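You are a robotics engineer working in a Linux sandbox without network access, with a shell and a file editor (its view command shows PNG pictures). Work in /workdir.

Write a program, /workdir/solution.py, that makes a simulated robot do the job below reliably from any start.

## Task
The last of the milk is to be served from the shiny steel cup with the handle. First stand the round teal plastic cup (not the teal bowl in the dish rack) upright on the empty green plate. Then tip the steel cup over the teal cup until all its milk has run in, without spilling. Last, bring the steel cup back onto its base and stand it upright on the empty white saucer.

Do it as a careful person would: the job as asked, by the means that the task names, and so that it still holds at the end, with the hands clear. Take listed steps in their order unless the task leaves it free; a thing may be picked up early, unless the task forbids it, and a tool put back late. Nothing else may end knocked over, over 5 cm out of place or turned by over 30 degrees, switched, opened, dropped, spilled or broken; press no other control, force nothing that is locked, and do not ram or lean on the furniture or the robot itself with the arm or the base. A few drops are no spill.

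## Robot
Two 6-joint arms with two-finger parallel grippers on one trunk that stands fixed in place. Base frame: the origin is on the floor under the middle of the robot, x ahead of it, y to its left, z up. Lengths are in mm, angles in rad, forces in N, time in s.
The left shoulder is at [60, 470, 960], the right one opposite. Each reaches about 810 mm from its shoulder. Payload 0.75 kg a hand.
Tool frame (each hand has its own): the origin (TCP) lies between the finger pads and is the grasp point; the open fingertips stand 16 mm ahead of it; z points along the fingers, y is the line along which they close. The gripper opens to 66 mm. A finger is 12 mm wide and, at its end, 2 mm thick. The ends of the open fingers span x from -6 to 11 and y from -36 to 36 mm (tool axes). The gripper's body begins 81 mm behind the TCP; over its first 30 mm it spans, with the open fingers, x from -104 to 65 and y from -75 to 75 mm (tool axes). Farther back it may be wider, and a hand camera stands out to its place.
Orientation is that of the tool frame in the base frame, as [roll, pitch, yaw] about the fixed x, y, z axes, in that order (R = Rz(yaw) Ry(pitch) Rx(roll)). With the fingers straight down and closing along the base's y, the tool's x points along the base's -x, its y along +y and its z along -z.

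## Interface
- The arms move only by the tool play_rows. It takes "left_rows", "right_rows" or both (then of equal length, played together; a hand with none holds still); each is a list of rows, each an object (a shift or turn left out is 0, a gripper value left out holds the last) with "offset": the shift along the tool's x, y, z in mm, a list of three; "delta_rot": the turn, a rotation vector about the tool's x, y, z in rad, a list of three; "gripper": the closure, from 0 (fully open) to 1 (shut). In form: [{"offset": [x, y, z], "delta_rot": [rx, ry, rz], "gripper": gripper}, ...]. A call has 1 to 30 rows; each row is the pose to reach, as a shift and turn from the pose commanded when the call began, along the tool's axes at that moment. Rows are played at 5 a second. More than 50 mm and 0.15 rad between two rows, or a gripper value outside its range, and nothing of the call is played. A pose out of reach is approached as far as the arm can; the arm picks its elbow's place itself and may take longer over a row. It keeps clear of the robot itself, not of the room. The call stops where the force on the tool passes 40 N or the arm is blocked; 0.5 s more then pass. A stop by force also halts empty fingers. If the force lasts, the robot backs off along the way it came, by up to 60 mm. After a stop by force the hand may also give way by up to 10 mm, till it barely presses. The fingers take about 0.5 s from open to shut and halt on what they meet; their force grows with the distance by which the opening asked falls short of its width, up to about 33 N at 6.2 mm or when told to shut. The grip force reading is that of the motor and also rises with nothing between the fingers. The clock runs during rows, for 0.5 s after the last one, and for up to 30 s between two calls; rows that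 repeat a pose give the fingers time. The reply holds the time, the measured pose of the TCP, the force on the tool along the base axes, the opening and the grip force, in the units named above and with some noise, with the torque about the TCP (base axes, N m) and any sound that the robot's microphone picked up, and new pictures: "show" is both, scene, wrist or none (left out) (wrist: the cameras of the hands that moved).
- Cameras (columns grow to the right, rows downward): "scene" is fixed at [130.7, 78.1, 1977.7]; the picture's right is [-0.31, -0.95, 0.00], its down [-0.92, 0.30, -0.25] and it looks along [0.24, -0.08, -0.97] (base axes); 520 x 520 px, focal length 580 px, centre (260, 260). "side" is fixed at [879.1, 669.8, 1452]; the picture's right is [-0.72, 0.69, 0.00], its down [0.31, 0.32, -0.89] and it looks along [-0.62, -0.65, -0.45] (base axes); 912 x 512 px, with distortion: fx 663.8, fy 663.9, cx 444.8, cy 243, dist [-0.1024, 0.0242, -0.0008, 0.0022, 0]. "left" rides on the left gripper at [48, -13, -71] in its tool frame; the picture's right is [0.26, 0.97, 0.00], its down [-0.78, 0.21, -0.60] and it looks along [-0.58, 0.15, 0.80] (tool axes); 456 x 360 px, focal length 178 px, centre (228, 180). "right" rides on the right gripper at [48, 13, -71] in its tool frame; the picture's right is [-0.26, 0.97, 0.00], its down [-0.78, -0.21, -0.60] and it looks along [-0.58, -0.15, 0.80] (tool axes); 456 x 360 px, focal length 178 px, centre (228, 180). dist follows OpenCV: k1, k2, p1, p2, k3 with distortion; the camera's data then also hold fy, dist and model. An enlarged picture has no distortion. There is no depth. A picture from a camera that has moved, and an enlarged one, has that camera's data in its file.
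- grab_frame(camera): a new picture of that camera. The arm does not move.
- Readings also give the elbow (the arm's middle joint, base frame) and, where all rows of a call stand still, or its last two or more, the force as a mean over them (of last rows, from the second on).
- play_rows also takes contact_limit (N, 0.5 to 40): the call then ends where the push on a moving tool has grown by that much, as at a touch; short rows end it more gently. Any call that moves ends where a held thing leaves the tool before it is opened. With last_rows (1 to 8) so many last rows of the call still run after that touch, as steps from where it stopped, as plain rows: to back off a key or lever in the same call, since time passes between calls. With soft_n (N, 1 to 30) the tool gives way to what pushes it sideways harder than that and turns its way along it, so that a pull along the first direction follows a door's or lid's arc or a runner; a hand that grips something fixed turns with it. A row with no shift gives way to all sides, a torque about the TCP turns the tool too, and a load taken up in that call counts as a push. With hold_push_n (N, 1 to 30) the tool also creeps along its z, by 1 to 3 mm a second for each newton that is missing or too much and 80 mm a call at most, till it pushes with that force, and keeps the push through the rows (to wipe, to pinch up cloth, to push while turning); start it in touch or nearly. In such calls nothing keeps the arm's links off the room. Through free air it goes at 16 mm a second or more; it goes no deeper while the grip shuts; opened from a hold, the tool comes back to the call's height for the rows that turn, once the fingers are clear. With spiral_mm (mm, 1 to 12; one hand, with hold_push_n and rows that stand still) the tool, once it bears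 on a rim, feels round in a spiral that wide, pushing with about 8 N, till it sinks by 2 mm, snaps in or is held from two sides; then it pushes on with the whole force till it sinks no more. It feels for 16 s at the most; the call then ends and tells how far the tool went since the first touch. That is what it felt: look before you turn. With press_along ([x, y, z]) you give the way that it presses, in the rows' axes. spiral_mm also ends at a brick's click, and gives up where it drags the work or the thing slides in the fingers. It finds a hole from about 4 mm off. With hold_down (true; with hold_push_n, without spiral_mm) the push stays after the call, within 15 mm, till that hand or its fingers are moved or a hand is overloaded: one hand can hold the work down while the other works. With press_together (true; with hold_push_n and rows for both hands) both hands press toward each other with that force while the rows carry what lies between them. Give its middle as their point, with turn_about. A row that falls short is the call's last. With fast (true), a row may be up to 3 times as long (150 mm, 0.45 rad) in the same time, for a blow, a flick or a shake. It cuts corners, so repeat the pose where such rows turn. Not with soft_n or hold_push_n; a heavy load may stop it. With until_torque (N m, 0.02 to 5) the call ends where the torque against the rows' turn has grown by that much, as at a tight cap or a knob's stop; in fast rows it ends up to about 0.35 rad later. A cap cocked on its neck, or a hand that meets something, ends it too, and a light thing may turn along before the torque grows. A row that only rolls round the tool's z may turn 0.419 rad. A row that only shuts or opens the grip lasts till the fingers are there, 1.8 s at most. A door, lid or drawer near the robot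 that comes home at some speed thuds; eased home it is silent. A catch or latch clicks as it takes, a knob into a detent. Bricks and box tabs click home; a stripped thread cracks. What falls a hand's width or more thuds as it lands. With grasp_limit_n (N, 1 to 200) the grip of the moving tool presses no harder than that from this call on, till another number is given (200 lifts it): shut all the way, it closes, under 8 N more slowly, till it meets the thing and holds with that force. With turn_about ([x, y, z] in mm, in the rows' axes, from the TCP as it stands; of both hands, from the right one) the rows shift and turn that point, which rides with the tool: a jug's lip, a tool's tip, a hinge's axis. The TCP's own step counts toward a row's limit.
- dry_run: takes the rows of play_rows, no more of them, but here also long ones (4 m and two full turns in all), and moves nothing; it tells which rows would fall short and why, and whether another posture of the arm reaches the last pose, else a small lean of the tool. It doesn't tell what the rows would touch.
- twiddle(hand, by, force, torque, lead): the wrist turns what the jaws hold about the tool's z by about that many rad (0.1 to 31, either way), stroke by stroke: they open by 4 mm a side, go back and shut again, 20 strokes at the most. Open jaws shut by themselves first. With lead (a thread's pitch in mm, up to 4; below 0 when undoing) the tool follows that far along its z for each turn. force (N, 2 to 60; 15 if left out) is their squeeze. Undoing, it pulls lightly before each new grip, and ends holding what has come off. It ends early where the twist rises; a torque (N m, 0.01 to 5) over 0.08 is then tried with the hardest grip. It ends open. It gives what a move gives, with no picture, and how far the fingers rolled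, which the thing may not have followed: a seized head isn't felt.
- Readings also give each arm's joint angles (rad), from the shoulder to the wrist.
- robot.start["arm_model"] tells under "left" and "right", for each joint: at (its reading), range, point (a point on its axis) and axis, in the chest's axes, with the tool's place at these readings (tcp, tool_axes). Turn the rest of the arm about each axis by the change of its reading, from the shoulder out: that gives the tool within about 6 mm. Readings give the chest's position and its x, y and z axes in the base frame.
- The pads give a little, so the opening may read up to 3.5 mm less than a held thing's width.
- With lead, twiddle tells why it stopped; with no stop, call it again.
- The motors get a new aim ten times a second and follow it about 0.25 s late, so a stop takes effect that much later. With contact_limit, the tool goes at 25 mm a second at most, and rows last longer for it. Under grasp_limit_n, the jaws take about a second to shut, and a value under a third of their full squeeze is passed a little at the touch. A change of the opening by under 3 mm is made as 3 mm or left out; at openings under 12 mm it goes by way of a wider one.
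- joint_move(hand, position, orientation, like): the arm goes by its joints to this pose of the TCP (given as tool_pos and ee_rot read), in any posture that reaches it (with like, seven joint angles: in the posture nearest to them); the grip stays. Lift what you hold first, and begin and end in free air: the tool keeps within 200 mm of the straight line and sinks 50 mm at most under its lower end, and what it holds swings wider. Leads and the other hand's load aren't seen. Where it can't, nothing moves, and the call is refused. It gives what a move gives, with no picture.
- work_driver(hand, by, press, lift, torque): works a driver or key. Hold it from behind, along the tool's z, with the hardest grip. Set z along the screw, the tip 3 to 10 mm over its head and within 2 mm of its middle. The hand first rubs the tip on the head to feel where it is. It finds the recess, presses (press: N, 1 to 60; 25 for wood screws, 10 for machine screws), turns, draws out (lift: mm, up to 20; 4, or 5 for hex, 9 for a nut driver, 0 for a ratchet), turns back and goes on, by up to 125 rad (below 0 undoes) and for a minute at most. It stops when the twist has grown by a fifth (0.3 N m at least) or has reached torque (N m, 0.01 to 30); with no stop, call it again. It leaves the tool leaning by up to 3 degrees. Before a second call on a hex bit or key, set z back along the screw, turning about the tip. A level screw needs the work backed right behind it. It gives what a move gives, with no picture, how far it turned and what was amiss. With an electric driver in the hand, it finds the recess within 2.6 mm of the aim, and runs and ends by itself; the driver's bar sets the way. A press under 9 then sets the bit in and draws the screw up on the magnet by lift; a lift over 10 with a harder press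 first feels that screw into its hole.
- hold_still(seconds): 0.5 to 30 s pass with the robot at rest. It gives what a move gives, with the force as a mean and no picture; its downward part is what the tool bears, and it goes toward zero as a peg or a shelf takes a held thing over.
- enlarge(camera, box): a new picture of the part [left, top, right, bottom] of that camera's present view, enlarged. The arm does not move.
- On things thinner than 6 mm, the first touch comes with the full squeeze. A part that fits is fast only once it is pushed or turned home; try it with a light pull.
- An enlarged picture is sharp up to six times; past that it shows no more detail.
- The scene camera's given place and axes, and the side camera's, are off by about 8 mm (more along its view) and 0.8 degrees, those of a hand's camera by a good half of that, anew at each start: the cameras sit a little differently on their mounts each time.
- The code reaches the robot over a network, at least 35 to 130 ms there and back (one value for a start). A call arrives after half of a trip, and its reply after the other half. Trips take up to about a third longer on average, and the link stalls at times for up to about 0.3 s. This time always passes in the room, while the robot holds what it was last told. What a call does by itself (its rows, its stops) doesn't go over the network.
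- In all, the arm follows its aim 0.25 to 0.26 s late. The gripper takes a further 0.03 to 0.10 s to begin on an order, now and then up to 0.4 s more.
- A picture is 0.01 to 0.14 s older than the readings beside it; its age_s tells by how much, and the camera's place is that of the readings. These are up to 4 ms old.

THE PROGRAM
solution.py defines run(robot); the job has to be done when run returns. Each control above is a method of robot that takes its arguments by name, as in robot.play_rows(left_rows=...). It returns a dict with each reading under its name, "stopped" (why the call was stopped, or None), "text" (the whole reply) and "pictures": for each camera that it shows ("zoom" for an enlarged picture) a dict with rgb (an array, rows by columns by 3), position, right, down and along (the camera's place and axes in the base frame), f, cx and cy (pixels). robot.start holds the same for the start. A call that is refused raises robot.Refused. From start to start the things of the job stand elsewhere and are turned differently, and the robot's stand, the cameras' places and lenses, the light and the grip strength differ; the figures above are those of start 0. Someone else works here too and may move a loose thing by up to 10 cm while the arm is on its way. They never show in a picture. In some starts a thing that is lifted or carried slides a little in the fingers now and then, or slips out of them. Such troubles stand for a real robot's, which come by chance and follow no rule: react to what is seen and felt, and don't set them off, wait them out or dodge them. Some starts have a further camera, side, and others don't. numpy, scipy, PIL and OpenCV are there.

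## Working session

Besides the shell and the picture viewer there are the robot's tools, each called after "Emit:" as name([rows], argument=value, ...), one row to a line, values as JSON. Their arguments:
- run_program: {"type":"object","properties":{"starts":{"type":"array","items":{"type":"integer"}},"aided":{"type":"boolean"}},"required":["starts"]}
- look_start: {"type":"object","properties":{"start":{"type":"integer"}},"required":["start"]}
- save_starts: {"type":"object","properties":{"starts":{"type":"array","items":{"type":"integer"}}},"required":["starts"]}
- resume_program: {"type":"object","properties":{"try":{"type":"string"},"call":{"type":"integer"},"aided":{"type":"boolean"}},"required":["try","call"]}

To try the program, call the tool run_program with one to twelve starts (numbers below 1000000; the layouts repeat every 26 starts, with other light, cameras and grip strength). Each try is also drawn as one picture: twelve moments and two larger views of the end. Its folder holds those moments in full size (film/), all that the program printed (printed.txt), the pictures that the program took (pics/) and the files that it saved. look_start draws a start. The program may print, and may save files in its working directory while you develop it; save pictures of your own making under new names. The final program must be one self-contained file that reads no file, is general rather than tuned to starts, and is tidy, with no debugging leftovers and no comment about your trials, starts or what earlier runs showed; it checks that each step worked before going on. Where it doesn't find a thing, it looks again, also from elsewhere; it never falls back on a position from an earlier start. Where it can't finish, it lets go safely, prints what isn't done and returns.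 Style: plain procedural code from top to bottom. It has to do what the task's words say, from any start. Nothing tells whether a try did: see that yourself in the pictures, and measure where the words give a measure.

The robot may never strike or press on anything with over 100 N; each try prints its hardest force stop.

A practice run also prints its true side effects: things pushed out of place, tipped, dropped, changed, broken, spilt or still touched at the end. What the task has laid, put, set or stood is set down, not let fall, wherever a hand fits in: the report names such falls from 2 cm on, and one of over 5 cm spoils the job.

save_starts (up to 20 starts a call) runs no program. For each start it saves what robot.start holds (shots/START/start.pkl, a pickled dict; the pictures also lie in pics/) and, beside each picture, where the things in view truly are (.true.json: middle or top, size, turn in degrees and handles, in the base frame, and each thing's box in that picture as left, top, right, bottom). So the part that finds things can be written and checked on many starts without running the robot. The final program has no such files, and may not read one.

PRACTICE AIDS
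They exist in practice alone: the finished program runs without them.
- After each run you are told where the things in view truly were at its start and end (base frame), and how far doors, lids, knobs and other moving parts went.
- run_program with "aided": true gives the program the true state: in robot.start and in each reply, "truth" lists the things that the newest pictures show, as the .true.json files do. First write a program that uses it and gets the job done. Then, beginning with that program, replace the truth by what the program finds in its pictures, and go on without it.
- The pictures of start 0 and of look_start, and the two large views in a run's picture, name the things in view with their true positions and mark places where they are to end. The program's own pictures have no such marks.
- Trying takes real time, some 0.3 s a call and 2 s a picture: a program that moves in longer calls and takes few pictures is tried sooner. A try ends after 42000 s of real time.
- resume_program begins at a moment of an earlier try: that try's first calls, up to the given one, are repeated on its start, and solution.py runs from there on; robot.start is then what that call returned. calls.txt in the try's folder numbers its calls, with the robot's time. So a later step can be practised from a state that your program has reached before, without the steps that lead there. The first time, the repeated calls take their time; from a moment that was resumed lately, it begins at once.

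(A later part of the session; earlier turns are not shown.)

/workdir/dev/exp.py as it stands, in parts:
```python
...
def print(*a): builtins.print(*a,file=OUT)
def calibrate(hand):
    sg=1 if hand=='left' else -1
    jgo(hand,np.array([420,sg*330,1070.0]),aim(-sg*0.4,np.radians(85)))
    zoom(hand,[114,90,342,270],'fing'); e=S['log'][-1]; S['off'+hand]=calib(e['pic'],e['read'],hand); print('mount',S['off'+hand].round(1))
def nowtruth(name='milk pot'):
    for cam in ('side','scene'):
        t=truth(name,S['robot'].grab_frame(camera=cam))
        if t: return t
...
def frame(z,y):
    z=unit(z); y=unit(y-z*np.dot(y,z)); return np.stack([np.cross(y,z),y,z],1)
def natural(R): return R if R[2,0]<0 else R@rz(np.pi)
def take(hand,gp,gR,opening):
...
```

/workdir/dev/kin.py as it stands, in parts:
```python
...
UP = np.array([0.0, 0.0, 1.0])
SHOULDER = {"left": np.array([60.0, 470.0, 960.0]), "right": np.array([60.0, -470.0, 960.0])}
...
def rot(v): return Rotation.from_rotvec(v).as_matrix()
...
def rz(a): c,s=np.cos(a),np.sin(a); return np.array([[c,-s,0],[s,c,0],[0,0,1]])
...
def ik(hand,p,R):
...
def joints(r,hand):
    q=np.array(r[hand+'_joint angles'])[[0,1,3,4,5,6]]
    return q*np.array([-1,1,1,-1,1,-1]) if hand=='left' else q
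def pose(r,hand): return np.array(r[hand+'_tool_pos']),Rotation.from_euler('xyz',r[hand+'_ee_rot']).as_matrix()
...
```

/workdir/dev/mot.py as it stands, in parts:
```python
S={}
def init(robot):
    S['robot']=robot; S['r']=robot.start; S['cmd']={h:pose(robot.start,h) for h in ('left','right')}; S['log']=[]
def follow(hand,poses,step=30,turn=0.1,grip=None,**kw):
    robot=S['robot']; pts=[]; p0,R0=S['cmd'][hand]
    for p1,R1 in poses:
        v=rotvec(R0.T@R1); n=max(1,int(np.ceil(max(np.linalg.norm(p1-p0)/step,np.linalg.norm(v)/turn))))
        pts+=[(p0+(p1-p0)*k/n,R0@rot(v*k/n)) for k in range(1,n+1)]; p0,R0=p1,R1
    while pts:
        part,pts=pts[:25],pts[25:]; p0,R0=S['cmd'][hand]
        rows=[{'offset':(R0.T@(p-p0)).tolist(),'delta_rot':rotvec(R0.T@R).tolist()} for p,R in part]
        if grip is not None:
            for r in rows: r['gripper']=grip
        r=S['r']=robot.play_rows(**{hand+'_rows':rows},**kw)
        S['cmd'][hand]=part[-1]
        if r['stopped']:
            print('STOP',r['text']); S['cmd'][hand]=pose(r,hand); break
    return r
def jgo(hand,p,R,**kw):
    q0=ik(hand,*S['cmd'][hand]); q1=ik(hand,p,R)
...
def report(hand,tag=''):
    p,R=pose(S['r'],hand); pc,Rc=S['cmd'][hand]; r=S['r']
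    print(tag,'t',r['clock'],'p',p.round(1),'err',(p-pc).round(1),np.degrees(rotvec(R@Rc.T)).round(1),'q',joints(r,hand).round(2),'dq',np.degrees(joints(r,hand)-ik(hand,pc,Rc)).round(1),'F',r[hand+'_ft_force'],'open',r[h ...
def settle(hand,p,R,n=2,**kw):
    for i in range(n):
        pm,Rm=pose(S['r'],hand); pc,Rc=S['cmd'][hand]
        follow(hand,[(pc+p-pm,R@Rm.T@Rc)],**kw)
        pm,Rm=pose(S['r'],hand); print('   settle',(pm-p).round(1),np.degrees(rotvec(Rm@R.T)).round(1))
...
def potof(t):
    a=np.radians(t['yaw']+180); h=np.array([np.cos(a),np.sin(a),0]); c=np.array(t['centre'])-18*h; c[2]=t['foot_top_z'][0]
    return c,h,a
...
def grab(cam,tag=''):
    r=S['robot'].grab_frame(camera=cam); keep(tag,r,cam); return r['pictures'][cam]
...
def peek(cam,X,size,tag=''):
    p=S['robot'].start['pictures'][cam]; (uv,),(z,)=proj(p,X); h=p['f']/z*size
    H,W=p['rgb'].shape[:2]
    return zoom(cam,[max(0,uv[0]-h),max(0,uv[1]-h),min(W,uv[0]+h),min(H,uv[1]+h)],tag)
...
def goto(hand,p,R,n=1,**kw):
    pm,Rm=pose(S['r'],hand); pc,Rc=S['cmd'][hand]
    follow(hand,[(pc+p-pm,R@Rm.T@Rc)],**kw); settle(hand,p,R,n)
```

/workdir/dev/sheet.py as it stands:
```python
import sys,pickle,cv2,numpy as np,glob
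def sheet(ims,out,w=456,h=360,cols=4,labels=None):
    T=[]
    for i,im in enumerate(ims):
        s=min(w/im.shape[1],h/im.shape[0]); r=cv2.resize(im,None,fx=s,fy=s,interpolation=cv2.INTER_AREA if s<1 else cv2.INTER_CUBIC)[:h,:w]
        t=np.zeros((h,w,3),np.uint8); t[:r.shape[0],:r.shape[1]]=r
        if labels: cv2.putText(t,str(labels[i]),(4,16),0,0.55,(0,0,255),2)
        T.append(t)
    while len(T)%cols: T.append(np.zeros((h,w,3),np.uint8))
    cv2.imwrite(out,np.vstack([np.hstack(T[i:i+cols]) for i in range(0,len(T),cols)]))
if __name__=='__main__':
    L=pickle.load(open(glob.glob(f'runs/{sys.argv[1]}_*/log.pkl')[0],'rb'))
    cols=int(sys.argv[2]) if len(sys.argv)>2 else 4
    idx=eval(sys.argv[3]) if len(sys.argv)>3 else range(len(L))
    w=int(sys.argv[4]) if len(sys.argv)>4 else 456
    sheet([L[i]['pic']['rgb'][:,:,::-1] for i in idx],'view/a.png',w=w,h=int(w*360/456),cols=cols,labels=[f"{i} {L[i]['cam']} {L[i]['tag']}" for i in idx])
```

```bash
cd /workdir; cat > dev/e5.py <<'EOF'
rad=np.radians
def rim(side,e,depth=14):
    """grasp in a frame whose x is the hand's heading; side=+1 left of the axis"""
    u=np.array([0,side,0.0]); n=np.cos(0.255)*u+np.sin(0.255)*UP; w=np.sin(0.255)*u-np.cos(0.255)*UP
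    z=np.sin(e)*w+np.cos(e)*np.array([1.0,0,0]); R=natural(frame(z,n))
    low=depth+5.5*np.cos(e); chord=11*np.sin(e)+low/np.tan(e-0.29)
    tip=85*UP+23*u+depth*w+(chord/2-5.5*np.sin(e)+1)*np.array([1.0,0,0])
    return tip-R@[2.5,0,16],R
def pourposes(hand,hold,lipaz,target,az,thetas):
    """hold: tool pose in pot frame"""
    d=np.array([np.cos(lipaz),np.sin(lipaz),0]); out=[]
    for th in thetas:
        T=rot(th*np.cross(UP,d)); z=T@hold[1][:,2]; T=rz(az-np.arctan2(z[1],z[0]))@T
        c=target(th)-T@(29*d+85*UP); out.append((c+T@hold[0],T@hold[1]))
    return out
def run(robot):
    init(robot); hand='right'; mode=MODE
    calibrate(hand)
    c,h,a=potof(nowtruth()); v=c-SHOULDER[hand]; az=np.arctan2(v[1],v[0])
    if mode=='G4':
        gp,gR=rim(-1,rad(45)); M=rz(az+0.3-a); gp,gR=M@gp,M@gR; opening=34; lip=az+0.3-a+rad(40)
    else:
        gR=natural(frame([0,-np.cos(rad(30)),-np.sin(rad(30))],np.array([1,0,-0.12]))); gp=np.array([72.2,0,52])-gR@[1,0,2]; opening=24; lip=np.pi+0.3
    q=take(hand,gp,gR,opening); grab(hand,'shut'); peek('side',c+50*UP,110,'shut')
    pm,Rm=pose(S['r'],hand); hold=(q[1].T@(pm-q[0]),q[1].T@Rm); print('hold',hold[0].round(1),gp.round(1))
    pc,Rc=S['cmd'][hand]
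    follow(hand,[(pc+90*UP,Rc)],step=8); report(hand,'lift'); print(nowtruth()); peek('side',c+110*UP,110,'lift'); grab(hand,'lift')
    cup=np.array(nowtruth('plastic cup')['centre']); cup[2]=951
    v=cup-SHOULDER[hand]; az=np.arctan2(v[1],v[0])+0.5
    ths=rad([0,20,40,50,60,70,80,90,100,110,120,130])
    P=pourposes(hand,(gp,gR),lip,lambda th:cup+UP*np.interp(th,rad([0,50,90,130]),[110,60,40,35]),az,ths)
    for p in P: print(None if ik(hand,*p) is None else ik(hand,*p).round(2))
    follow(hand,[(pc+110*UP,Rc),P[0]],step=20); settle(hand,*P[0],1)
    for th,p in zip(ths,P):
        goto(hand,*p,0,step=8,turn=0.04); robot.hold_still(seconds=1); report(hand,'tilt %d'%np.degrees(th)); print(nowtruth())
        peek('side',cup+50*UP,130,'t%d'%np.degrees(th))
        if th>0.8: grab(hand,'t%d'%np.degrees(th))
    follow(hand,P[::-1],step=20); follow(hand,[(pc+110*UP,Rc)],step=20); follow(hand,[(pc,Rc)],step=8); print(nowtruth())
    follow(hand,[S['cmd'][hand]]*4,grip=1-opening/66); print(nowtruth())
    follow(hand,[(pc-50*Rm[:,2]+5*UP,Rc),(pc-70*Rm[:,2]+100*UP,Rc)],step=12); peek('scene',cup,70,'end')
EOF
(cat dev/kin.py dev/mot.py dev/vis.py dev/exp.py dev/e5.py; echo "MODE='G4'") > solution.py; python3 -c "import ast;ast.parse(open('solution.py').read())"
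```

```text
(no output)
```

Emit:
run_program(starts=[10], aided=true)

```text
start 10: the program ran to its end; ended at 84 s after 95 calls; force stops 1, the hardest at 40 N; side effects: none; picture: runs/009_start10/film.png
truly, at the start (base frame, mm): plastic cup middle [618.0, -243.0, 925.0], turned -159.0 degrees; bread plate middle [356.0, -194.0, 911.0], turned -153.0 degrees; milk pot middle [453.0, 32.0, 942.0], turned -30.0 degrees; saucer middle [320.0, 210.0, 911.0], turned 97.0 degrees; pestle middle [620.0, 580.0, 970.0], turned -90.0 degrees; strawberry middle [625.0, 413.0, 917.0], turned -91.0 degrees; fruit dish middle [640.0, 410.0, 921.0], turned -90.0 degrees
truly, at the end (base frame, mm): plastic cup middle [557.0, -334.0, 925.0], turned -50.0 degrees; bread plate middle [356.0, -194.0, 911.0], turned -153.0 degrees; milk pot middle [461.0, 42.0, 942.0], turned -46.0 degrees; saucer middle [320.0, 210.0, 911.0], turned 97.0 degrees; wiping cloth middle [564.0, 250.0, 901.0], its own corners [[516.0, 351.0, 901.0], [514.0, 152.0, 901.0], [519.0, 150.0, 903.0], [517.0, 349.0, 904.0]], 53% lying open; milk jug middle [657.0, 240.0, 960.0], turned 0.0 degrees; pestle middle [620.0, 580.0, 970.0], turned -90.0 degrees; strawberry middle [625.0, 413.0, 917.0], turned -91.0 degrees; fruit dish middle [640.0, 410.0, 921.0], turned -90.0 degrees
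```

```bash
cd /workdir; cut -c1-330 runs/009_start10/out.txt; python3 dev/sheet.py 009 6 "range(1,len(L))" 300
```

```text
mount [-6.3 -1.5  5.8]
  fit 0.67 [ 4.3  3.4 -0.1] [ 0.1 -1.8 -0. ]
   settle [ 0.1  0.7 -2.4] [-0.   0.1 -0. ]
  fit 0.64 [-2.8 -2.4  1.6] [-0.3  1.  -1.6]
   settle [-0.   2.4  2.1] [0.1 0.  0.3]
at t 14.9 p [493.4  24.4 988.1] err [0.1 0.6 5.7] [ 0.2 -0.1  0.1] q [ 0.84  0.59  1.16  0.08  0.57 -0.48] dq [ 0.  -0.1 -0.8 -0.1  0.7 -0. ] F [3.6, 3.4, 6.3] open 34.1 0.2
shut t 16.7 p [493.6  24.2 987.8] err [0.3 0.4 5.4] [ 0.1 -0.3  0.3] q [ 0.84  0.59  1.16  0.09  0.57 -0.49] dq [-0.1 -0.1 -0.8  0.3  0.6 -0.5] F [3.6, 3.4, 6.6] open 5.3 32.0
{'name': 'milk pot', 'centre': [456.0, 45.0, 944.0], 'size': [120.0, 84.0, 85.0], 'yaw': -41.0, 'tilt': 2, 'foot_top_z': [899.0, 990.0]}
hold [-21.  -13.   85.9] [-22.  -11.   84.1]
lift t 19.8 p [ 492.8   23.1 1055.4] err [ -0.5  -0.7 -17. ] [-1.4  1.2  0.4] q [ 0.84  0.59  0.92  0.06  0.85 -0.46] dq [-0.1  1.   0.8  0.3  0.2 -0.6] F [-14.5, -14.1, -12.8] open 3.1 32.3
{'name': 'milk pot', 'centre': [461.0, 51.0, 1008.0], 'size': [120.0, 84.0, 85.0], 'yaw': -46.0, 'tilt': 11, 'foot_top_z': [958.0, 1059.0]}
[ 0.17  0.54  1.    0.6   1.02 -1.24]
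[ 0.22  0.7   0.68  0.41  1.25 -1.52]
[ 0.26  0.72  0.65  0.38  1.24 -2.05]
[ 0.27  0.65  0.83  0.43  1.11 -2.36]
[ 0.28  0.56  1.01  0.52  0.95 -2.68]
[ 0.27  0.49  1.2   0.67  0.8  -3.02]
[0.26 0.43 1.37 0.92 0.67 2.86]
[0.24 0.4  1.51 1.28 0.6  2.37]
[0.23 0.38 1.63 1.66 0.62 1.87]
[0.22 0.39 1.73 1.98 0.72 1.45]
[0.22 0.43 1.79 2.2  0.88 1.12]
[0.22 0.49 1.83 2.35 1.05 0.87]
   settle [ 1.6 -0.2 -0.6] [ 0.4  0.2 -0.3]
tilt 0 t 25.7 p [ 651.3 -273.6 1059.7] err [  1.2  -2.3 -12.4] [ 0.2  1.4 -0. ] q [ 0.17  0.55  0.99  0.6   1.02 -1.23] dq [-0.3  1.   0.4  0.5  0.2 -0.3] F [-14.8, -3.1, -8.2] open 3.1 32.0
{'name': 'milk pot', 'centre': [619.0, -241.0, 1012.0], 'size': [120.0, 84.0, 85.0], 'yaw': -47.0, 'tilt': 12, 'foot_top_z': [959.0, 1065.0]}
tilt 20 t 30.5 p [ 656.2 -260.  1056.8] err [ 0.  -3.1 -8.7] [ 0.1  1.5 -0.2] q [ 0.22  0.7   0.66  0.42  1.26 -1.52] dq [-0.4  0.7  0.1  0.3  0.6  0.1] F [-30.3, -6.3, -15.3] open 3.1 32.3
{'name': 'milk pot', 'centre': [625.0, -255.0, 1000.0], 'size': [120.0, 84.0, 85.0], 'yaw': -25.0, 'tilt': 14, 'foot_top_z': [943.0, 1057.0]}
tilt 40 t 35.7 p [ 655.3 -237.  1046.5] err [ 0.4 -3.2 -6.8] [ 0.4  1.4 -0.3] q [ 0.26  0.72  0.65  0.4   1.24 -2.06] dq [-0.5  0.7 -0.1  0.7  0.6  0.1] F [-23.1, -5.1, -9.5] open 2.9 31.9
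{'name': 'milk pot', 'centre': [642.0, -255.0, 986.0], 'size': [120.0, 84.0, 85.0], 'yaw': 5.0, 'tilt': 31, 'foot_top_z': [915.0, 1057.0]}
tilt 50 t 39.3 p [ 649.6 -224.5 1042.7] err [ 1.6  0.3 -3.5] [ 1.3  1.2 -0.7] q [ 0.28  0.65  0.82  0.44  1.1  -2.35] dq [-0.3  0.9 -0.8  1.1  0.3  0.9] F [22.6, 6.1, 13.8] open 3.2 31.6
{'name': 'milk pot', 'centre': [645.0, -249.0, 985.0], 'size': [120.0, 84.0, 85.0], 'yaw': 23.0, 'tilt': 34, 'foot_top_z': [909.0, 1060.0]}
tilt 59 t 43.0 p [ 639.1 -221.1 1040.1] err [ 0.6  1.6 -1.7] [ 0.9  0.9 -0.1] q [ 0.28  0.56  1.02  0.51  0.95 -2.69] dq [-0.1  0.7 -0.7  0.9  0.5  0.2] F [17.6, 5.6, 11.2] open 3.4 32.4
{'name': 'milk pot', 'centre': [647.0, -248.0, 985.0], 'size': [120.0, 84.0, 85.0], 'yaw': 41.0, 'tilt': 41, 'foot_top_z': [905.0, 1065.0]}
tilt 70 t 46.4 p [ 631.7 -220.  1036.5] err [ 0.8  1.5 -1.4] [0.7 0.6 0.2] q [ 0.27  0.49  1.2   0.68  0.79 -3.03] dq [-0.1  0.7 -0.7  0.9  0.5 -0.2] F [16.0, 4.6, 9.0] open 4.7 32.1
{'name': 'milk pot', 'centre': [649.0, -249.0, 987.0], 'size': [120.0, 84.0, 85.0], 'yaw': 53.0, 'tilt': 47, 'foot_top_z': [905.0, 1069.0]}
tilt 80 t 49.1 p [ 631.9 -220.  1036.2] err [9.8 0.9 1.7] [-0.   9.3 -4.8] q [ 0.27  0.48  1.21  0.69  0.78 -3.05] dq [   0.6    3.6   -9.5  -12.9    6.9 -338.6] F [13.0, 3.6, 7.1] open 4.8 32.1
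{'name': 'milk pot', 'centre': [649.0, -249.0, 987.0], 'size': [120.0, 84.0, 85.0], 'yaw': 53.0, 'tilt': 47, 'foot_top_z': [905.0, 1069.0]}
tilt 90 t 51.7 p [ 631.7 -219.7 1036.1] err [26.6  1.4  9. ] [ -2.   27.9 -13.4] q [ 0.27  0.48  1.21  0.69  0.78 -3.06] dq [   2.4    5.8  -22.9  -50.2    7.9 -286. ] F [13.9, 2.3, 8.9] open 4.8 31.7
{'name': 'milk pot', 'centre': [649.0, -248.0, 987.0], 'size': [120.0, 84.0, 85.0], 'yaw': 54.0, 'tilt': 47, 'foot_top_z': [905.0, 1069.0]}
tilt 100 t 54.4 p [ 631.9 -218.5 1035.4] err [51.   4.7 17.3] [ -5.5  55.7 -24.4] q [ 0.28  0.48  1.22  0.68  0.76 -3.06] dq [   5.8    0.8  -30.9  -78.4  -15.5 -234. ] F [17.4, 3.1, 8.0] open 4.8 32.1
{'name': 'milk pot', 'centre': [650.0, -248.0, 987.0], 'size': [120.0, 84.0, 85.0], 'yaw': 54.0, 'tilt': 47, 'foot_top_z': [905.0, 1069.0]}
tilt 110 t 57.2 p [ 632.6 -217.9 1036.5] err [82.9 10.5 29.4] [ -9.3  93.  -36.5] q [ 0.28  0.48  1.22  0.67  0.75 -3.06] dq [   9.   -12.9  -23.7  -78.2  -47.9 -198.9] F [15.3, 2.7, 6.6] open 4.2 31.2
{'name': 'milk pot', 'centre': [654.0, -245.0, 987.0], 'size': [120.0, 84.0, 85.0], 'yaw': 57.0, 'tilt': 48, 'foot_top_z': [904.0, 1070.0]}
tilt 119 t 59.9 p [ 632.8 -216.4 1036. ] err [121.   19.4  45. ] [-11.9 140.  -48.4] q [ 0.29  0.48  1.22  0.65  0.74 -3.06] dq [   9.5  -27.1   -0.7  -64.1  -72.5 -165.8] F [13.2, 1.2, 4.5] open 3.9 32.0
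{'name': 'milk pot', 'centre': [655.0, -243.0, 987.0], 'size': [120.0, 84.0, 85.0], 'yaw': 58.0, 'tilt': 49, 'foot_top_z': [904.0, 1070.0]}
tilt 130 t 63.3 p [ 632.2 -213.2 1035.4] err [163.7  32.8  64.9] [   6.3 -148.    43.1] q [ 0.3   0.48  1.23  0.64  0.72 -3.05] dq [   8.2  -27.3   13.9  -35.8  -82.1 -115.9] F [-6.9, -2.7, -5.3] open 2.5 31.8
{'name': 'milk pot', 'centre': [658.0, -233.0, 982.0], 'size': [120.0, 84.0, 85.0], 'yaw': 60.0, 'tilt': 53, 'foot_top_z': [899.0, 1066.0]}
STOP clock: 70.4
left_tool_pos: [301.1, 470.0, 1193.6]
left_ee_rot: [-3.138, -0.009, 3.14]
left_ft_force: [0.3, 0.1, -0.3]
left_moment: [0.02, 0.01, 0.05]
left_opening: 66.0
left_grasp_force: 0.3
left_joint angles: [-0.002, -0.288, 0.0, 1.415, 0.003, 2.025, -0.003]
left_elbow: [32.1, 469.9, 1265.2]
right_tool_pos: [579.5, -217.3, 1005.5]
right_ee_rot: [-2.808, 0.281, -0.698]
right_ft_force: [-30.4, -8.3, -13.7]
right_moment: [0.34, -0.31, -0.12]
right_opening: 2.5
right_grasp_force: 31.8
right_joint angles: [0.316, 0.75, 0.0, 0.658, 0.405, 1.578, -2.047]
right_elbow: [295.9, -393.0, 1139.0]
right joints allow a turn about the tool's z of: [5.061, -0.873]
chest position: [0.0, -0.1, 959.8]
chest axes: [[1.0, 0.0, -0.0001], [0.0, 1.0, 0.0], [0.0001, 0.0, 1.0]]
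stops so far: 1, the hardest at 40 N
stopped in row 3 (right hand): the force on the tool passed its limit at 40 N (the readings are from after the stop); the commanded pose is now the measured one
{'name': 'milk pot', 'centre': [462.0, 43.0, 948.0], 'size': [120.0, 84.0, 85.0], 'yaw': -39.0, 'tilt': 8, 'foot_top_z': [897.0, 998.0]}
{'name': 'milk pot', 'centre': [463.0, 46.0, 942.0], 'size': [120.0, 84.0, 85.0], 'yaw': -41.0, 'tilt': 0, 'foot_top_z': [900.0, 985.0]}
```

View /workdir/view/a.png

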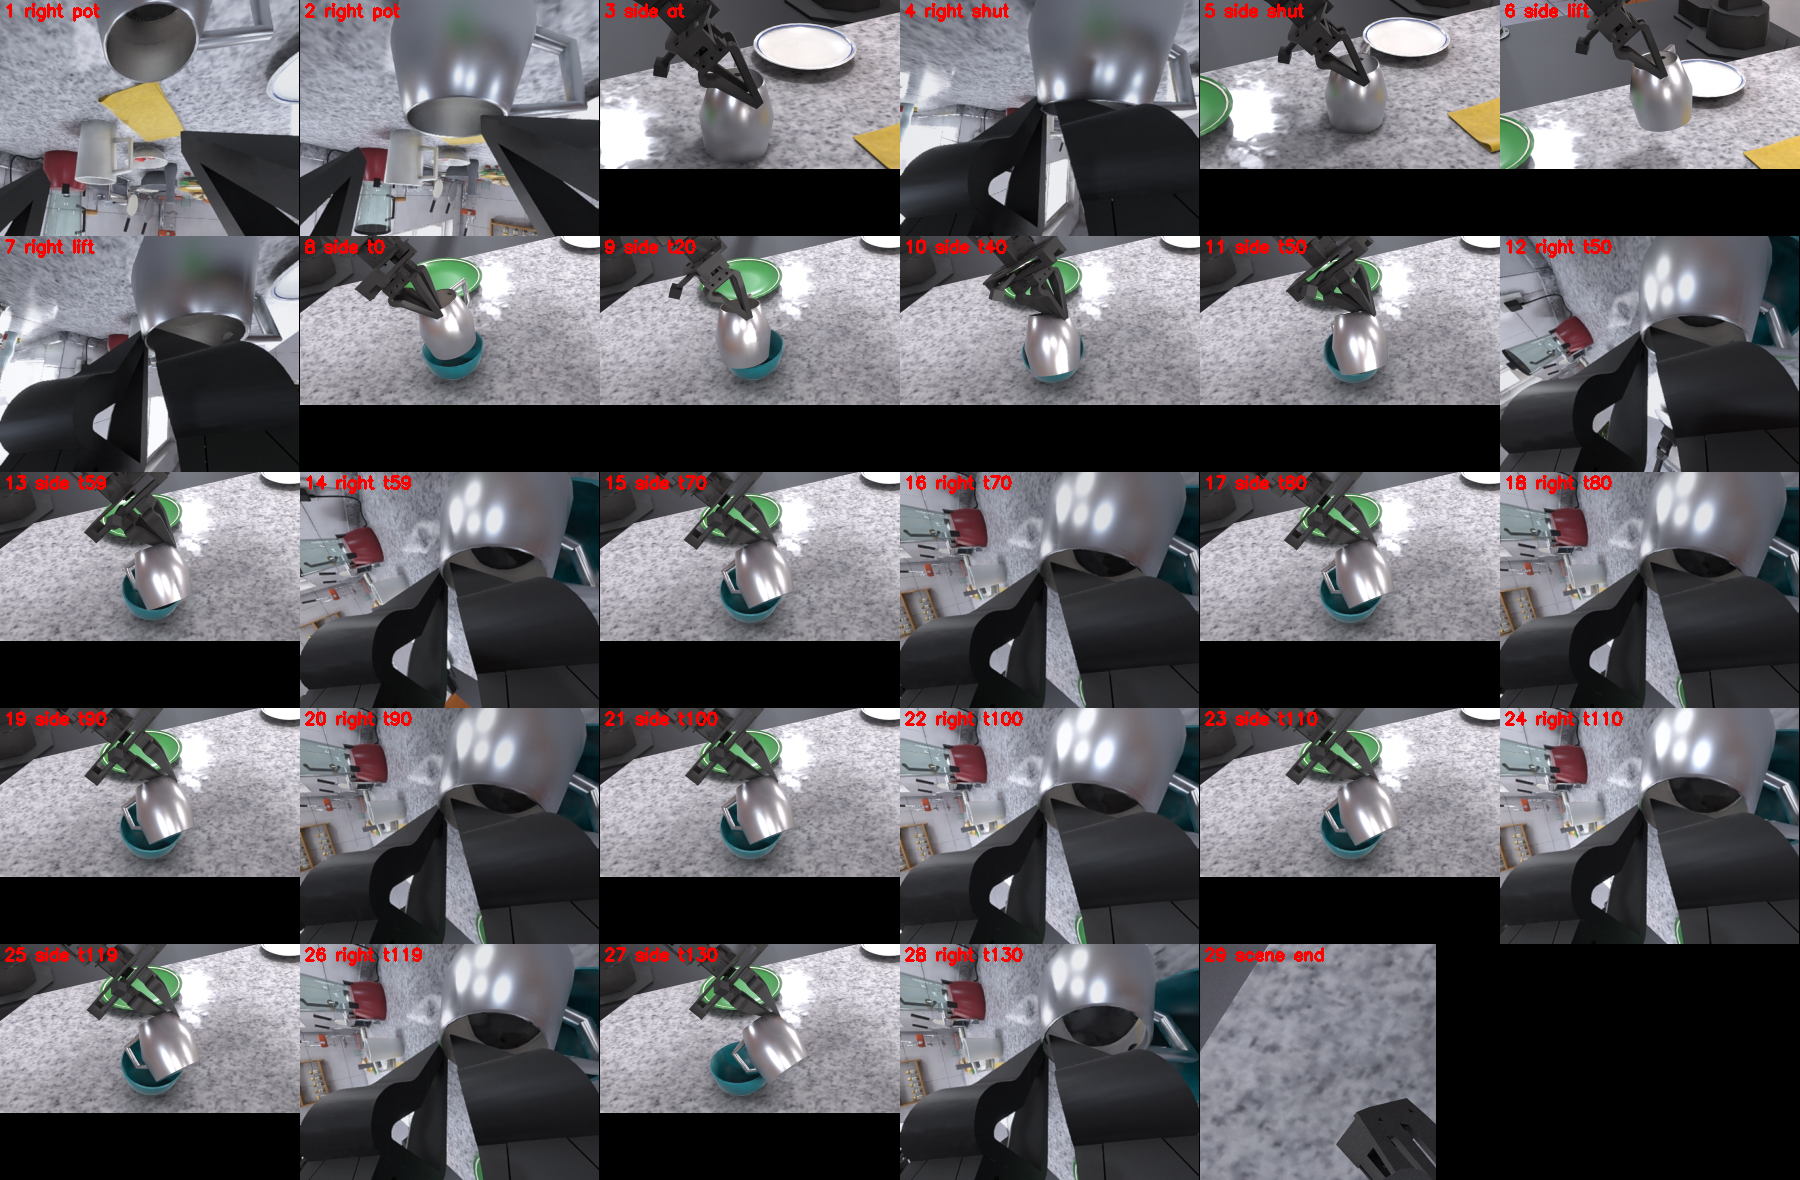

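```bash
cd /workdir; sed -i 's/rad(\[0,50,90,130\]),\[110,60,40,35\]/rad([0,50,70,90,130]),[130,95,65,45,35]/' dev/e5.py; (cat dev/kin.py dev/mot.py dev/vis.py dev/exp.py dev/e5.py; echo "MODE='G3'") > solution.py
```

```text
(no output)
```

Emit:
run_program(starts=[10], aided=true)

```text
start 10: the program crashed; ended at 34 s after 36 calls; force stops 0; side effects: milk pot tipped; milk pot is still touched; picture: runs/010_start10/film.png
truly, at the start (base frame, mm): plastic cup middle [618.0, -243.0, 925.0], turned -159.0 degrees; bread plate middle [356.0, -194.0, 911.0], turned -153.0 degrees; milk pot middle [453.0, 32.0, 942.0], turned -30.0 degrees; saucer middle [320.0, 210.0, 911.0], turned 97.0 degrees; pestle middle [620.0, 580.0, 970.0], turned -90.0 degrees; strawberry middle [625.0, 413.0, 917.0], turned -91.0 degrees; fruit dish middle [640.0, 410.0, 921.0], turned -90.0 degrees
truly, at the end (base frame, mm): plastic cup middle [618.0, -243.0, 925.0], turned -159.0 degrees; bread plate middle [356.0, -194.0, 911.0], turned -153.0 degrees; milk pot middle [577.0, -181.0, 1050.0], turned -60.0 degrees; saucer middle [320.0, 210.0, 911.0], turned 97.0 degrees; pestle middle [620.0, 580.0, 970.0], turned -90.0 degrees; milk jug middle [657.0, 240.0, 960.0], turned 0.0 degrees; strawberry middle [625.0, 413.0, 917.0], turned -91.0 degrees; fruit dish middle [640.0, 410.0, 921.0], turned -90.0 degrees; wiping cloth middle [564.0, 250.0, 901.0], its own corners [[516.0, 351.0, 901.0], [514.0, 152.0, 901.0], [519.0, 150.0, 903.0], [517.0, 349.0, 904.0]], 53% lying open
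Traceback (most recent call last):
  File "solution.py", line 388, in run
    goto(hand,*p,0,step=8,turn=0.04); robot.hold_still(seconds=1); report(hand,'tilt %d'%np.degrees(th)); print(nowtruth())
                                                                   ~~~~~~^^^^^^^^^^^^^^^^^^^^^^^^^^^^^^^
  File "solution.py", line 56, in report
    print(tag,'t',r['clock'],'p',p.round(1),'err',(p-pc).round(1),np.degrees(rotvec(R@Rc.T)).round(1),'q',joints(r,hand).round(2),'dq',np.degrees(joints(r,hand)-ik(hand,pc,Rc)).round(1),'F',r[hand+'_ft_force'],'open',r[hand+'_opening'],r[hand+'_grasp_force'])
                                                                                                                                                  ~~~~~~~~~~~~~~^~~~~~~~~~~~~~~
TypeError: unsupported operand type(s) for -: 'float' and 'NoneType'
```

```bash
cd /workdir; cut -c1-250 runs/010_start10/out.txt; python3 dev/sheet.py 010 4 "range(1,len(L))" 400
```

```text
mount [-6.4 -1.4  5.7]
  fit 0.47 [20.1  3.  -0.3] [-1.  -1.6  0.5]
   settle [-1.4  1.  -3.2] [0.1 0.1 0.2]
  fit 0.62 [-12.1  -6.4   1.5] [ 1.4 -1.9 -3.9]
   settle [ 1.5 -0.4 -0. ] [-0.4  1.3  1. ]
at t 15.4 p [413.8  57.7 951.3] err [  0.5 -14.2   9.2] [-1.8  3.7  3.8] q [ 0.98  0.51  1.57  1.64  0.01 -1.79] dq [  -2.9   -3.     0.8  225.2   -8.2 -226.7] F [-5.6, -10.2, 7.4] open 23.9 0.2
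shut t 17.2 p [414.   58.1 951.3] err [  0.7 -13.8   9.2] [-1.9  3.5  4.1] q [ 0.98  0.51  1.57  1.67  0.01 -1.83] dq [  -2.9   -2.8    0.8  226.8   -7.9 -228.7] F [-4.2, -6.4, 6.0] open 9.0 31.8
{'name': 'milk pot', 'centre': [453.0, 35.0, 943.0], 'size': [120.0, 84.0, 85.0], 'yaw': -34.0, 'tilt': 0, 'foot_top_z': [900.0, 985.0]}
hold [70.9  0.3 53.7] [72.3  1.2 53.9]
lift t 18.5 p [414.   58.2 951.2] err [  0.7 -13.7 -80.9] [-2.1  3.4  3.7] q [ 0.98  0.51  1.57  1.7  -0.   -1.86] dq [  -2.7    4.3    7.3  136.6  -10.4 -137.5] F [2.4, 3.5, -4.4] open 9.0 32.3
{'name': 'milk pot', 'centre': [454.0, 35.0, 943.0], 'size': [120.0, 84.0, 85.0], 'yaw': -34.0, 'tilt': 0, 'foot_top_z': [900.0, 985.0]}
[ 0.39  0.17  1.73  1.06  0.5  -1.38]
[ 0.43  0.21  1.55  0.74  0.58 -0.62]
[ 0.42  0.29  1.37  0.67  0.65 -0.11]
[0.4  0.32 1.32 0.71 0.66 0.06]
[0.37 0.34 1.32 0.82 0.63 0.14]
[0.34 0.36 1.34 1.   0.6  0.14]
[0.29 0.37 1.38 1.21 0.6  0.09]
[0.25 0.38 1.43 1.46 0.62 0.  ]
[ 0.21  0.39  1.47  1.67  0.67 -0.05]
[ 0.16  0.42  1.5   1.85  0.76 -0.09]
[ 0.12  0.45  1.53  2.    0.86 -0.09]
[ 0.09  0.51  1.54  2.11  0.98 -0.06]
   settle [ 22.7  17.1 -13.9] [ 0.5  3.2 -0.1]
tilt 0 t 23.4 p [ 537.3 -189.  1056.6] err [ -94.7  260.9 -105.7] [ 0.7 -0.2  6.6] q [ 0.38  0.17  1.71  1.09  0.5  -1.4 ] dq [ 34.3 -10.7  36.4   9.5 -37.2  -8.8] F [17.6, 7.0, -3.7] open 6.9 32.0
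{'name': 'milk pot', 'centre': [579.0, -213.0, 1042.0], 'size': [120.0, 84.0, 85.0], 'yaw': -29.0, 'tilt': 6, 'foot_top_z': [993.0, 1091.0]}
tilt 20 t 27.8 p [ 536.8 -173.4 1087.6] err [-102.2  255.6  -89.5] [ 0.6 -2.   6.4] q [ 0.43  0.18  1.53  0.65  0.62 -0.55] dq [ 33.4 -15.5  41.6  -4.7 -38.7   4.1] F [-15.3, -6.6, -10.1] open 6.9 32.3
{'name': 'milk pot', 'centre': [566.0, -203.0, 1057.0], 'size': [120.0, 84.0, 85.0], 'yaw': -43.0, 'tilt': 25, 'foot_top_z': [990.0, 1125.0]}
```

View /workdir/view/a.png

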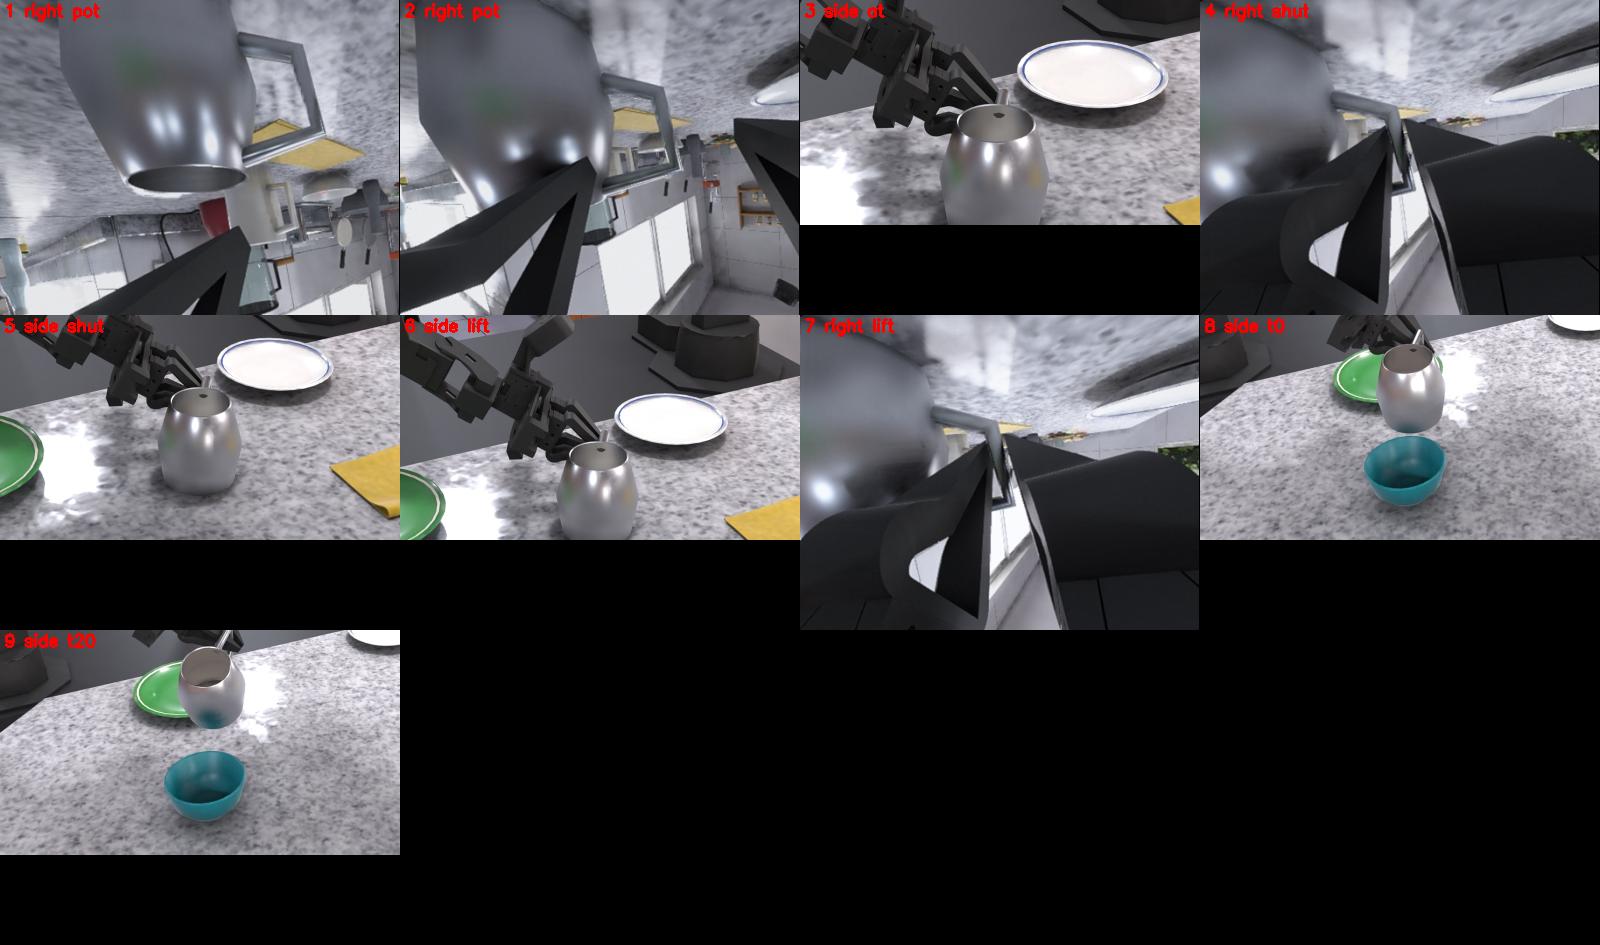

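```bash
cd /workdir; python3 - <<'EOF'
s=open('dev/mot.py').read()
s=s.replace("""        S['cmd'][hand]=part[-1]
""","""        S['cmd'][hand]=part[-1]
        last=[l for l in r['text'].split('\\n') if not l.startswith(('left','right','chest','clock','stops so'))]
        if last: print('   TEXT',last)
""").replace("print('STOP',r['text'])","print('STOP')")
s=s.replace("'dq',np.degrees(joints(r,hand)-ik(hand,pc,Rc)).round(1),","")
open('dev/mot.py','w').write(s)
s=open('dev/e5.py').read()
s=s.replace("gR=natural(frame([0,-np.cos(rad(30)),-np.sin(rad(30))],np.array([1,0,-0.12])))","gR=rz(0.4)@natural(frame([0,-np.cos(rad(30)),-np.sin(rad(30))],np.array([1,0,-0.12])))")
s=s.replace("peek('scene',cup,70,'end')","peek('scene',cup,70,'end'); peek('side',cup,70,'end')")
open('dev/e5.py','w').write(s)
EOF
(cat dev/kin.py dev/mot.py dev/vis.py dev/exp.py dev/e5.py; echo "MODE='G3'") > solution.py
```

```text
(no output)
```

Emit:
run_program(starts=[10], aided=true)

```text
start 10: the program ran to its end; ended at 85 s after 93 calls; force stops 0; side effects: something was spilt; picture: runs/011_start10/film.png
truly, at the start (base frame, mm): plastic cup middle [618.0, -243.0, 925.0], turned -159.0 degrees; bread plate middle [356.0, -194.0, 911.0], turned -153.0 degrees; milk pot middle [453.0, 32.0, 942.0], turned -30.0 degrees; saucer middle [320.0, 210.0, 911.0], turned 97.0 degrees; pestle middle [620.0, 580.0, 970.0], turned -90.0 degrees; strawberry middle [625.0, 413.0, 917.0], turned -91.0 degrees; fruit dish middle [640.0, 410.0, 921.0], turned -90.0 degrees
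truly, at the end (base frame, mm): plastic cup middle [619.0, -245.0, 925.0], turned -160.0 degrees; bread plate middle [356.0, -194.0, 911.0], turned -153.0 degrees; milk pot middle [468.0, 73.0, 942.0], turned -20.0 degrees; saucer middle [320.0, 210.0, 911.0], turned 97.0 degrees; wiping cloth middle [564.0, 250.0, 901.0], its own corners [[516.0, 351.0, 901.0], [514.0, 152.0, 901.0], [519.0, 150.0, 903.0], [517.0, 349.0, 904.0]], 53% lying open; milk jug middle [657.0, 240.0, 960.0], turned 0.0 degrees; pestle middle [620.0, 580.0, 970.0], turned -90.0 degrees; strawberry middle [625.0, 413.0, 917.0], turned -91.0 degrees; fruit dish middle [640.0, 410.0, 921.0], turned -90.0 degrees
```

```bash
cd /workdir; cut -c1-250 runs/011_start10/out.txt | sed "s/'name': 'milk pot', //; s/'size': \[120.0, 84.0, 85.0\], //"; python3 dev/sheet.py 011 6 "range(1,len(L))" 320
```

```text
mount [-6.3 -1.5  5.8]
  fit 0.54 [10.5  2.3  0.7] [-0.5 -1.5  2.7]
   settle [-1.6  1.8 -2.4] [-0.1  0.1  0.1]
  fit 0.66 [ 7.2  9.2 -2.5] [ 1.1  0.9 -5.6]
   settle [ 3.2 -0.6  0.8] [ 0.  -0.3 -0.3]
at t 16.0 p [428.   71.5 952.6] err [ 4.5 -3.2  7.1] [ 0.4 -0.4 -0.4] q [ 0.84  0.62  1.35  1.23  0.5  -1.6 ] F [-4.2, -7.0, 4.8] open 24.1 1.2
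shut t 17.8 p [428.7  71.8 952.8] err [ 5.2 -2.9  7.3] [ 0.5 -1.2 -0.1] q [ 0.83  0.63  1.35  1.24  0.5  -1.63] F [-0.5, -3.3, 5.5] open 9.5 32.3
{'centre': [472.0, 59.0, 942.0], 'yaw': -28.0, 'tilt': 0, 'foot_top_z': [900.0, 985.0]}
hold [68.4 -0.7 54.9] [71.8  1.2 53.9]
lift t 20.9 p [424.1  74.  995.2] err [  0.6  -0.7 -40.3] [-2.5  3.  -0.2] q [ 0.84  0.59  1.23  0.91  0.62 -1.21] F [0.9, 1.5, -12.1] open 9.4 31.7
{'centre': [468.0, 61.0, 978.0], 'yaw': -26.0, 'tilt': 6, 'foot_top_z': [928.0, 1029.0]}
[ 0.42  0.29  1.56  0.96  0.49 -1.25]
[ 0.43  0.32  1.48  1.01  0.49 -0.88]
[ 0.4   0.34  1.45  1.27  0.48 -0.76]
[ 0.37  0.35  1.46  1.46  0.5  -0.78]
[ 0.35  0.36  1.49  1.7   0.54 -0.87]
[ 0.31  0.38  1.53  1.92  0.61 -0.93]
[ 0.28  0.41  1.56  2.07  0.71 -0.93]
[ 0.24  0.44  1.57  2.18  0.82 -0.89]
[ 0.21  0.48  1.57  2.26  0.93 -0.8 ]
[ 0.18  0.52  1.56  2.31  1.03 -0.69]
[ 0.15  0.58  1.53  2.36  1.12 -0.56]
[ 0.13  0.65  1.49  2.39  1.2  -0.4 ]
   settle [ 1.5 -1.2 -4.2] [-0.1  0.5 -0.5]
tilt 0 t 26.3 p [ 563.5 -160.2 1050.6] err [  3.8   0.7 -30.5] [-0.4  3.8 -0.5] q [ 0.42  0.29  1.56  0.96  0.49 -1.24] F [10.4, 3.8, -9.4] open 9.4 31.7
{'centre': [596.0, -191.0, 1036.0], 'yaw': -55.0, 'tilt': 4, 'foot_top_z': [988.0, 1083.0]}
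tilt 20 t 30.5 p [ 572.3 -150.2 1085.3] err [ -0.3  -2.5 -16.4] [-0.1  2.2  0.2] q [ 0.43  0.28  1.49  0.98  0.48 -0.86] F [-11.3, -5.4, -6.8] open 9.4 32.1
{'centre': [595.0, -181.0, 1056.0], 'yaw': -66.0, 'tilt': 23, 'foot_top_z': [993.0, 1120.0]}
tilt 40 t 34.7 p [ 591.8 -146.5 1099.5] err [-2. -0. -9.] [-0.3  1.3  0.2] q [ 0.41  0.33  1.44  1.22  0.46 -0.72] F [-15.8, -6.7, -6.0] open 9.4 32.6
{'centre': [604.0, -168.0, 1057.0], 'yaw': -77.0, 'tilt': 43, 'foot_top_z': [982.0, 1133.0]}
tilt 50 t 37.9 p [ 603.2 -155.7 1108.4] err [-0.2 -0.3 -1.7] [-0.   0.4  0.2] q [ 0.38  0.35  1.44  1.46  0.49 -0.78] F [-0.1, 1.3, 1.5] open 9.4 31.7
{'centre': [610.0, -170.0, 1061.0], 'yaw': -82.0, 'tilt': 54, 'foot_top_z': [983.0, 1138.0]}
tilt 59 t 41.1 p [ 607.9 -165.3 1099.7] err [-0.6 -0.5 -2.2] [-0.   0.5  0. ] q [ 0.35  0.36  1.49  1.71  0.53 -0.87] F [1.6, 2.4, 1.7] open 9.4 32.2
{'centre': [612.0, -170.0, 1049.0], 'yaw': -85.0, 'tilt': 64, 'foot_top_z': [973.0, 1125.0]}
tilt 70 t 44.4 p [ 615.4 -177.3 1096.5] err [ 0.1 -0.6 -3.1] [-0.3  0.4 -0.2] q [ 0.31  0.39  1.52  1.92  0.61 -0.93] F [1.7, 2.2, 3.1] open 9.4 31.6
{'centre': [616.0, -174.0, 1044.0], 'yaw': -95.0, 'tilt': 74, 'foot_top_z': [971.0, 1118.0]}
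tilt 80 t 47.7 p [ 620.4 -190.5 1097. ] err [ 0.2  0.2 -3.2] [-0.3  0.3  0.1] q [ 0.28  0.41  1.55  2.06  0.71 -0.93] F [3.0, 2.0, 3.4] open 9.4 32.9
{'centre': [618.0, -179.0, 1047.0], 'yaw': -121.0, 'tilt': 84, 'foot_top_z': [978.0, 1115.0]}
tilt 90 t 51.0 p [ 625.4 -206.  1093.4] err [-0.2  0.9 -3.7] [-0.4  0.3  0.1] q [ 0.24  0.44  1.57  2.19  0.82 -0.89] F [2.9, 2.0, 2.6] open 9.4 31.9
{'centre': [619.0, -187.0, 1045.0], 'yaw': 172.0, 'tilt': 94, 'foot_top_z': [978.0, 1113.0]}
tilt 100 t 54.2 p [ 631.4 -222.3 1093.4] err [-0.4  1.5 -5.7] [-0.6  0.7 -0.1] q [ 0.21  0.48  1.58  2.26  0.92 -0.8 ] F [-4.4, 0.9, 0.2] open 9.4 31.7
{'centre': [622.0, -196.0, 1049.0], 'yaw': 142.0, 'tilt': 104, 'foot_top_z': [975.0, 1122.0]}
tilt 110 t 57.5 p [ 636.8 -239.3 1089.4] err [ -1.7   1.  -10. ] [-0.9  1.1  0.2] q [ 0.18  0.52  1.57  2.31  1.03 -0.69] F [-17.5, -2.3, -1.0] open 9.4 31.8
{'centre': [624.0, -206.0, 1050.0], 'yaw': 133.0, 'tilt': 114, 'foot_top_z': [973.0, 1128.0]}
tilt 119 t 60.8 p [ 646.2 -252.5 1088.4] err [ -1.3   2.3 -10.5] [-0.7  0.8 -0. ] q [ 0.15  0.58  1.53  2.37  1.12 -0.57] F [-17.1, -1.9, 0.3] open 9.4 32.1
{'centre': [629.0, -214.0, 1055.0], 'yaw': 130.0, 'tilt': 123, 'foot_top_z': [977.0, 1133.0]}
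tilt 130 t 64.0 p [ 655.3 -267.6 1081.1] err [ -0.9   1.5 -10.5] [-0.7  0.9 -0.1] q [ 0.13  0.65  1.49  2.4   1.2  -0.4 ] F [-17.5, -1.1, 0.0] open 9.4 31.9
{'centre': [633.0, -225.0, 1054.0], 'yaw': 132.0, 'tilt': 133, 'foot_top_z': [976.0, 1131.0]}
{'centre': [467.0, 72.0, 944.0], 'yaw': -18.0, 'tilt': 1, 'foot_top_z': [900.0, 987.0]}
{'centre': [467.0, 73.0, 942.0], 'yaw': -19.0, 'tilt': 0, 'foot_top_z': [900.0, 985.0]}
```

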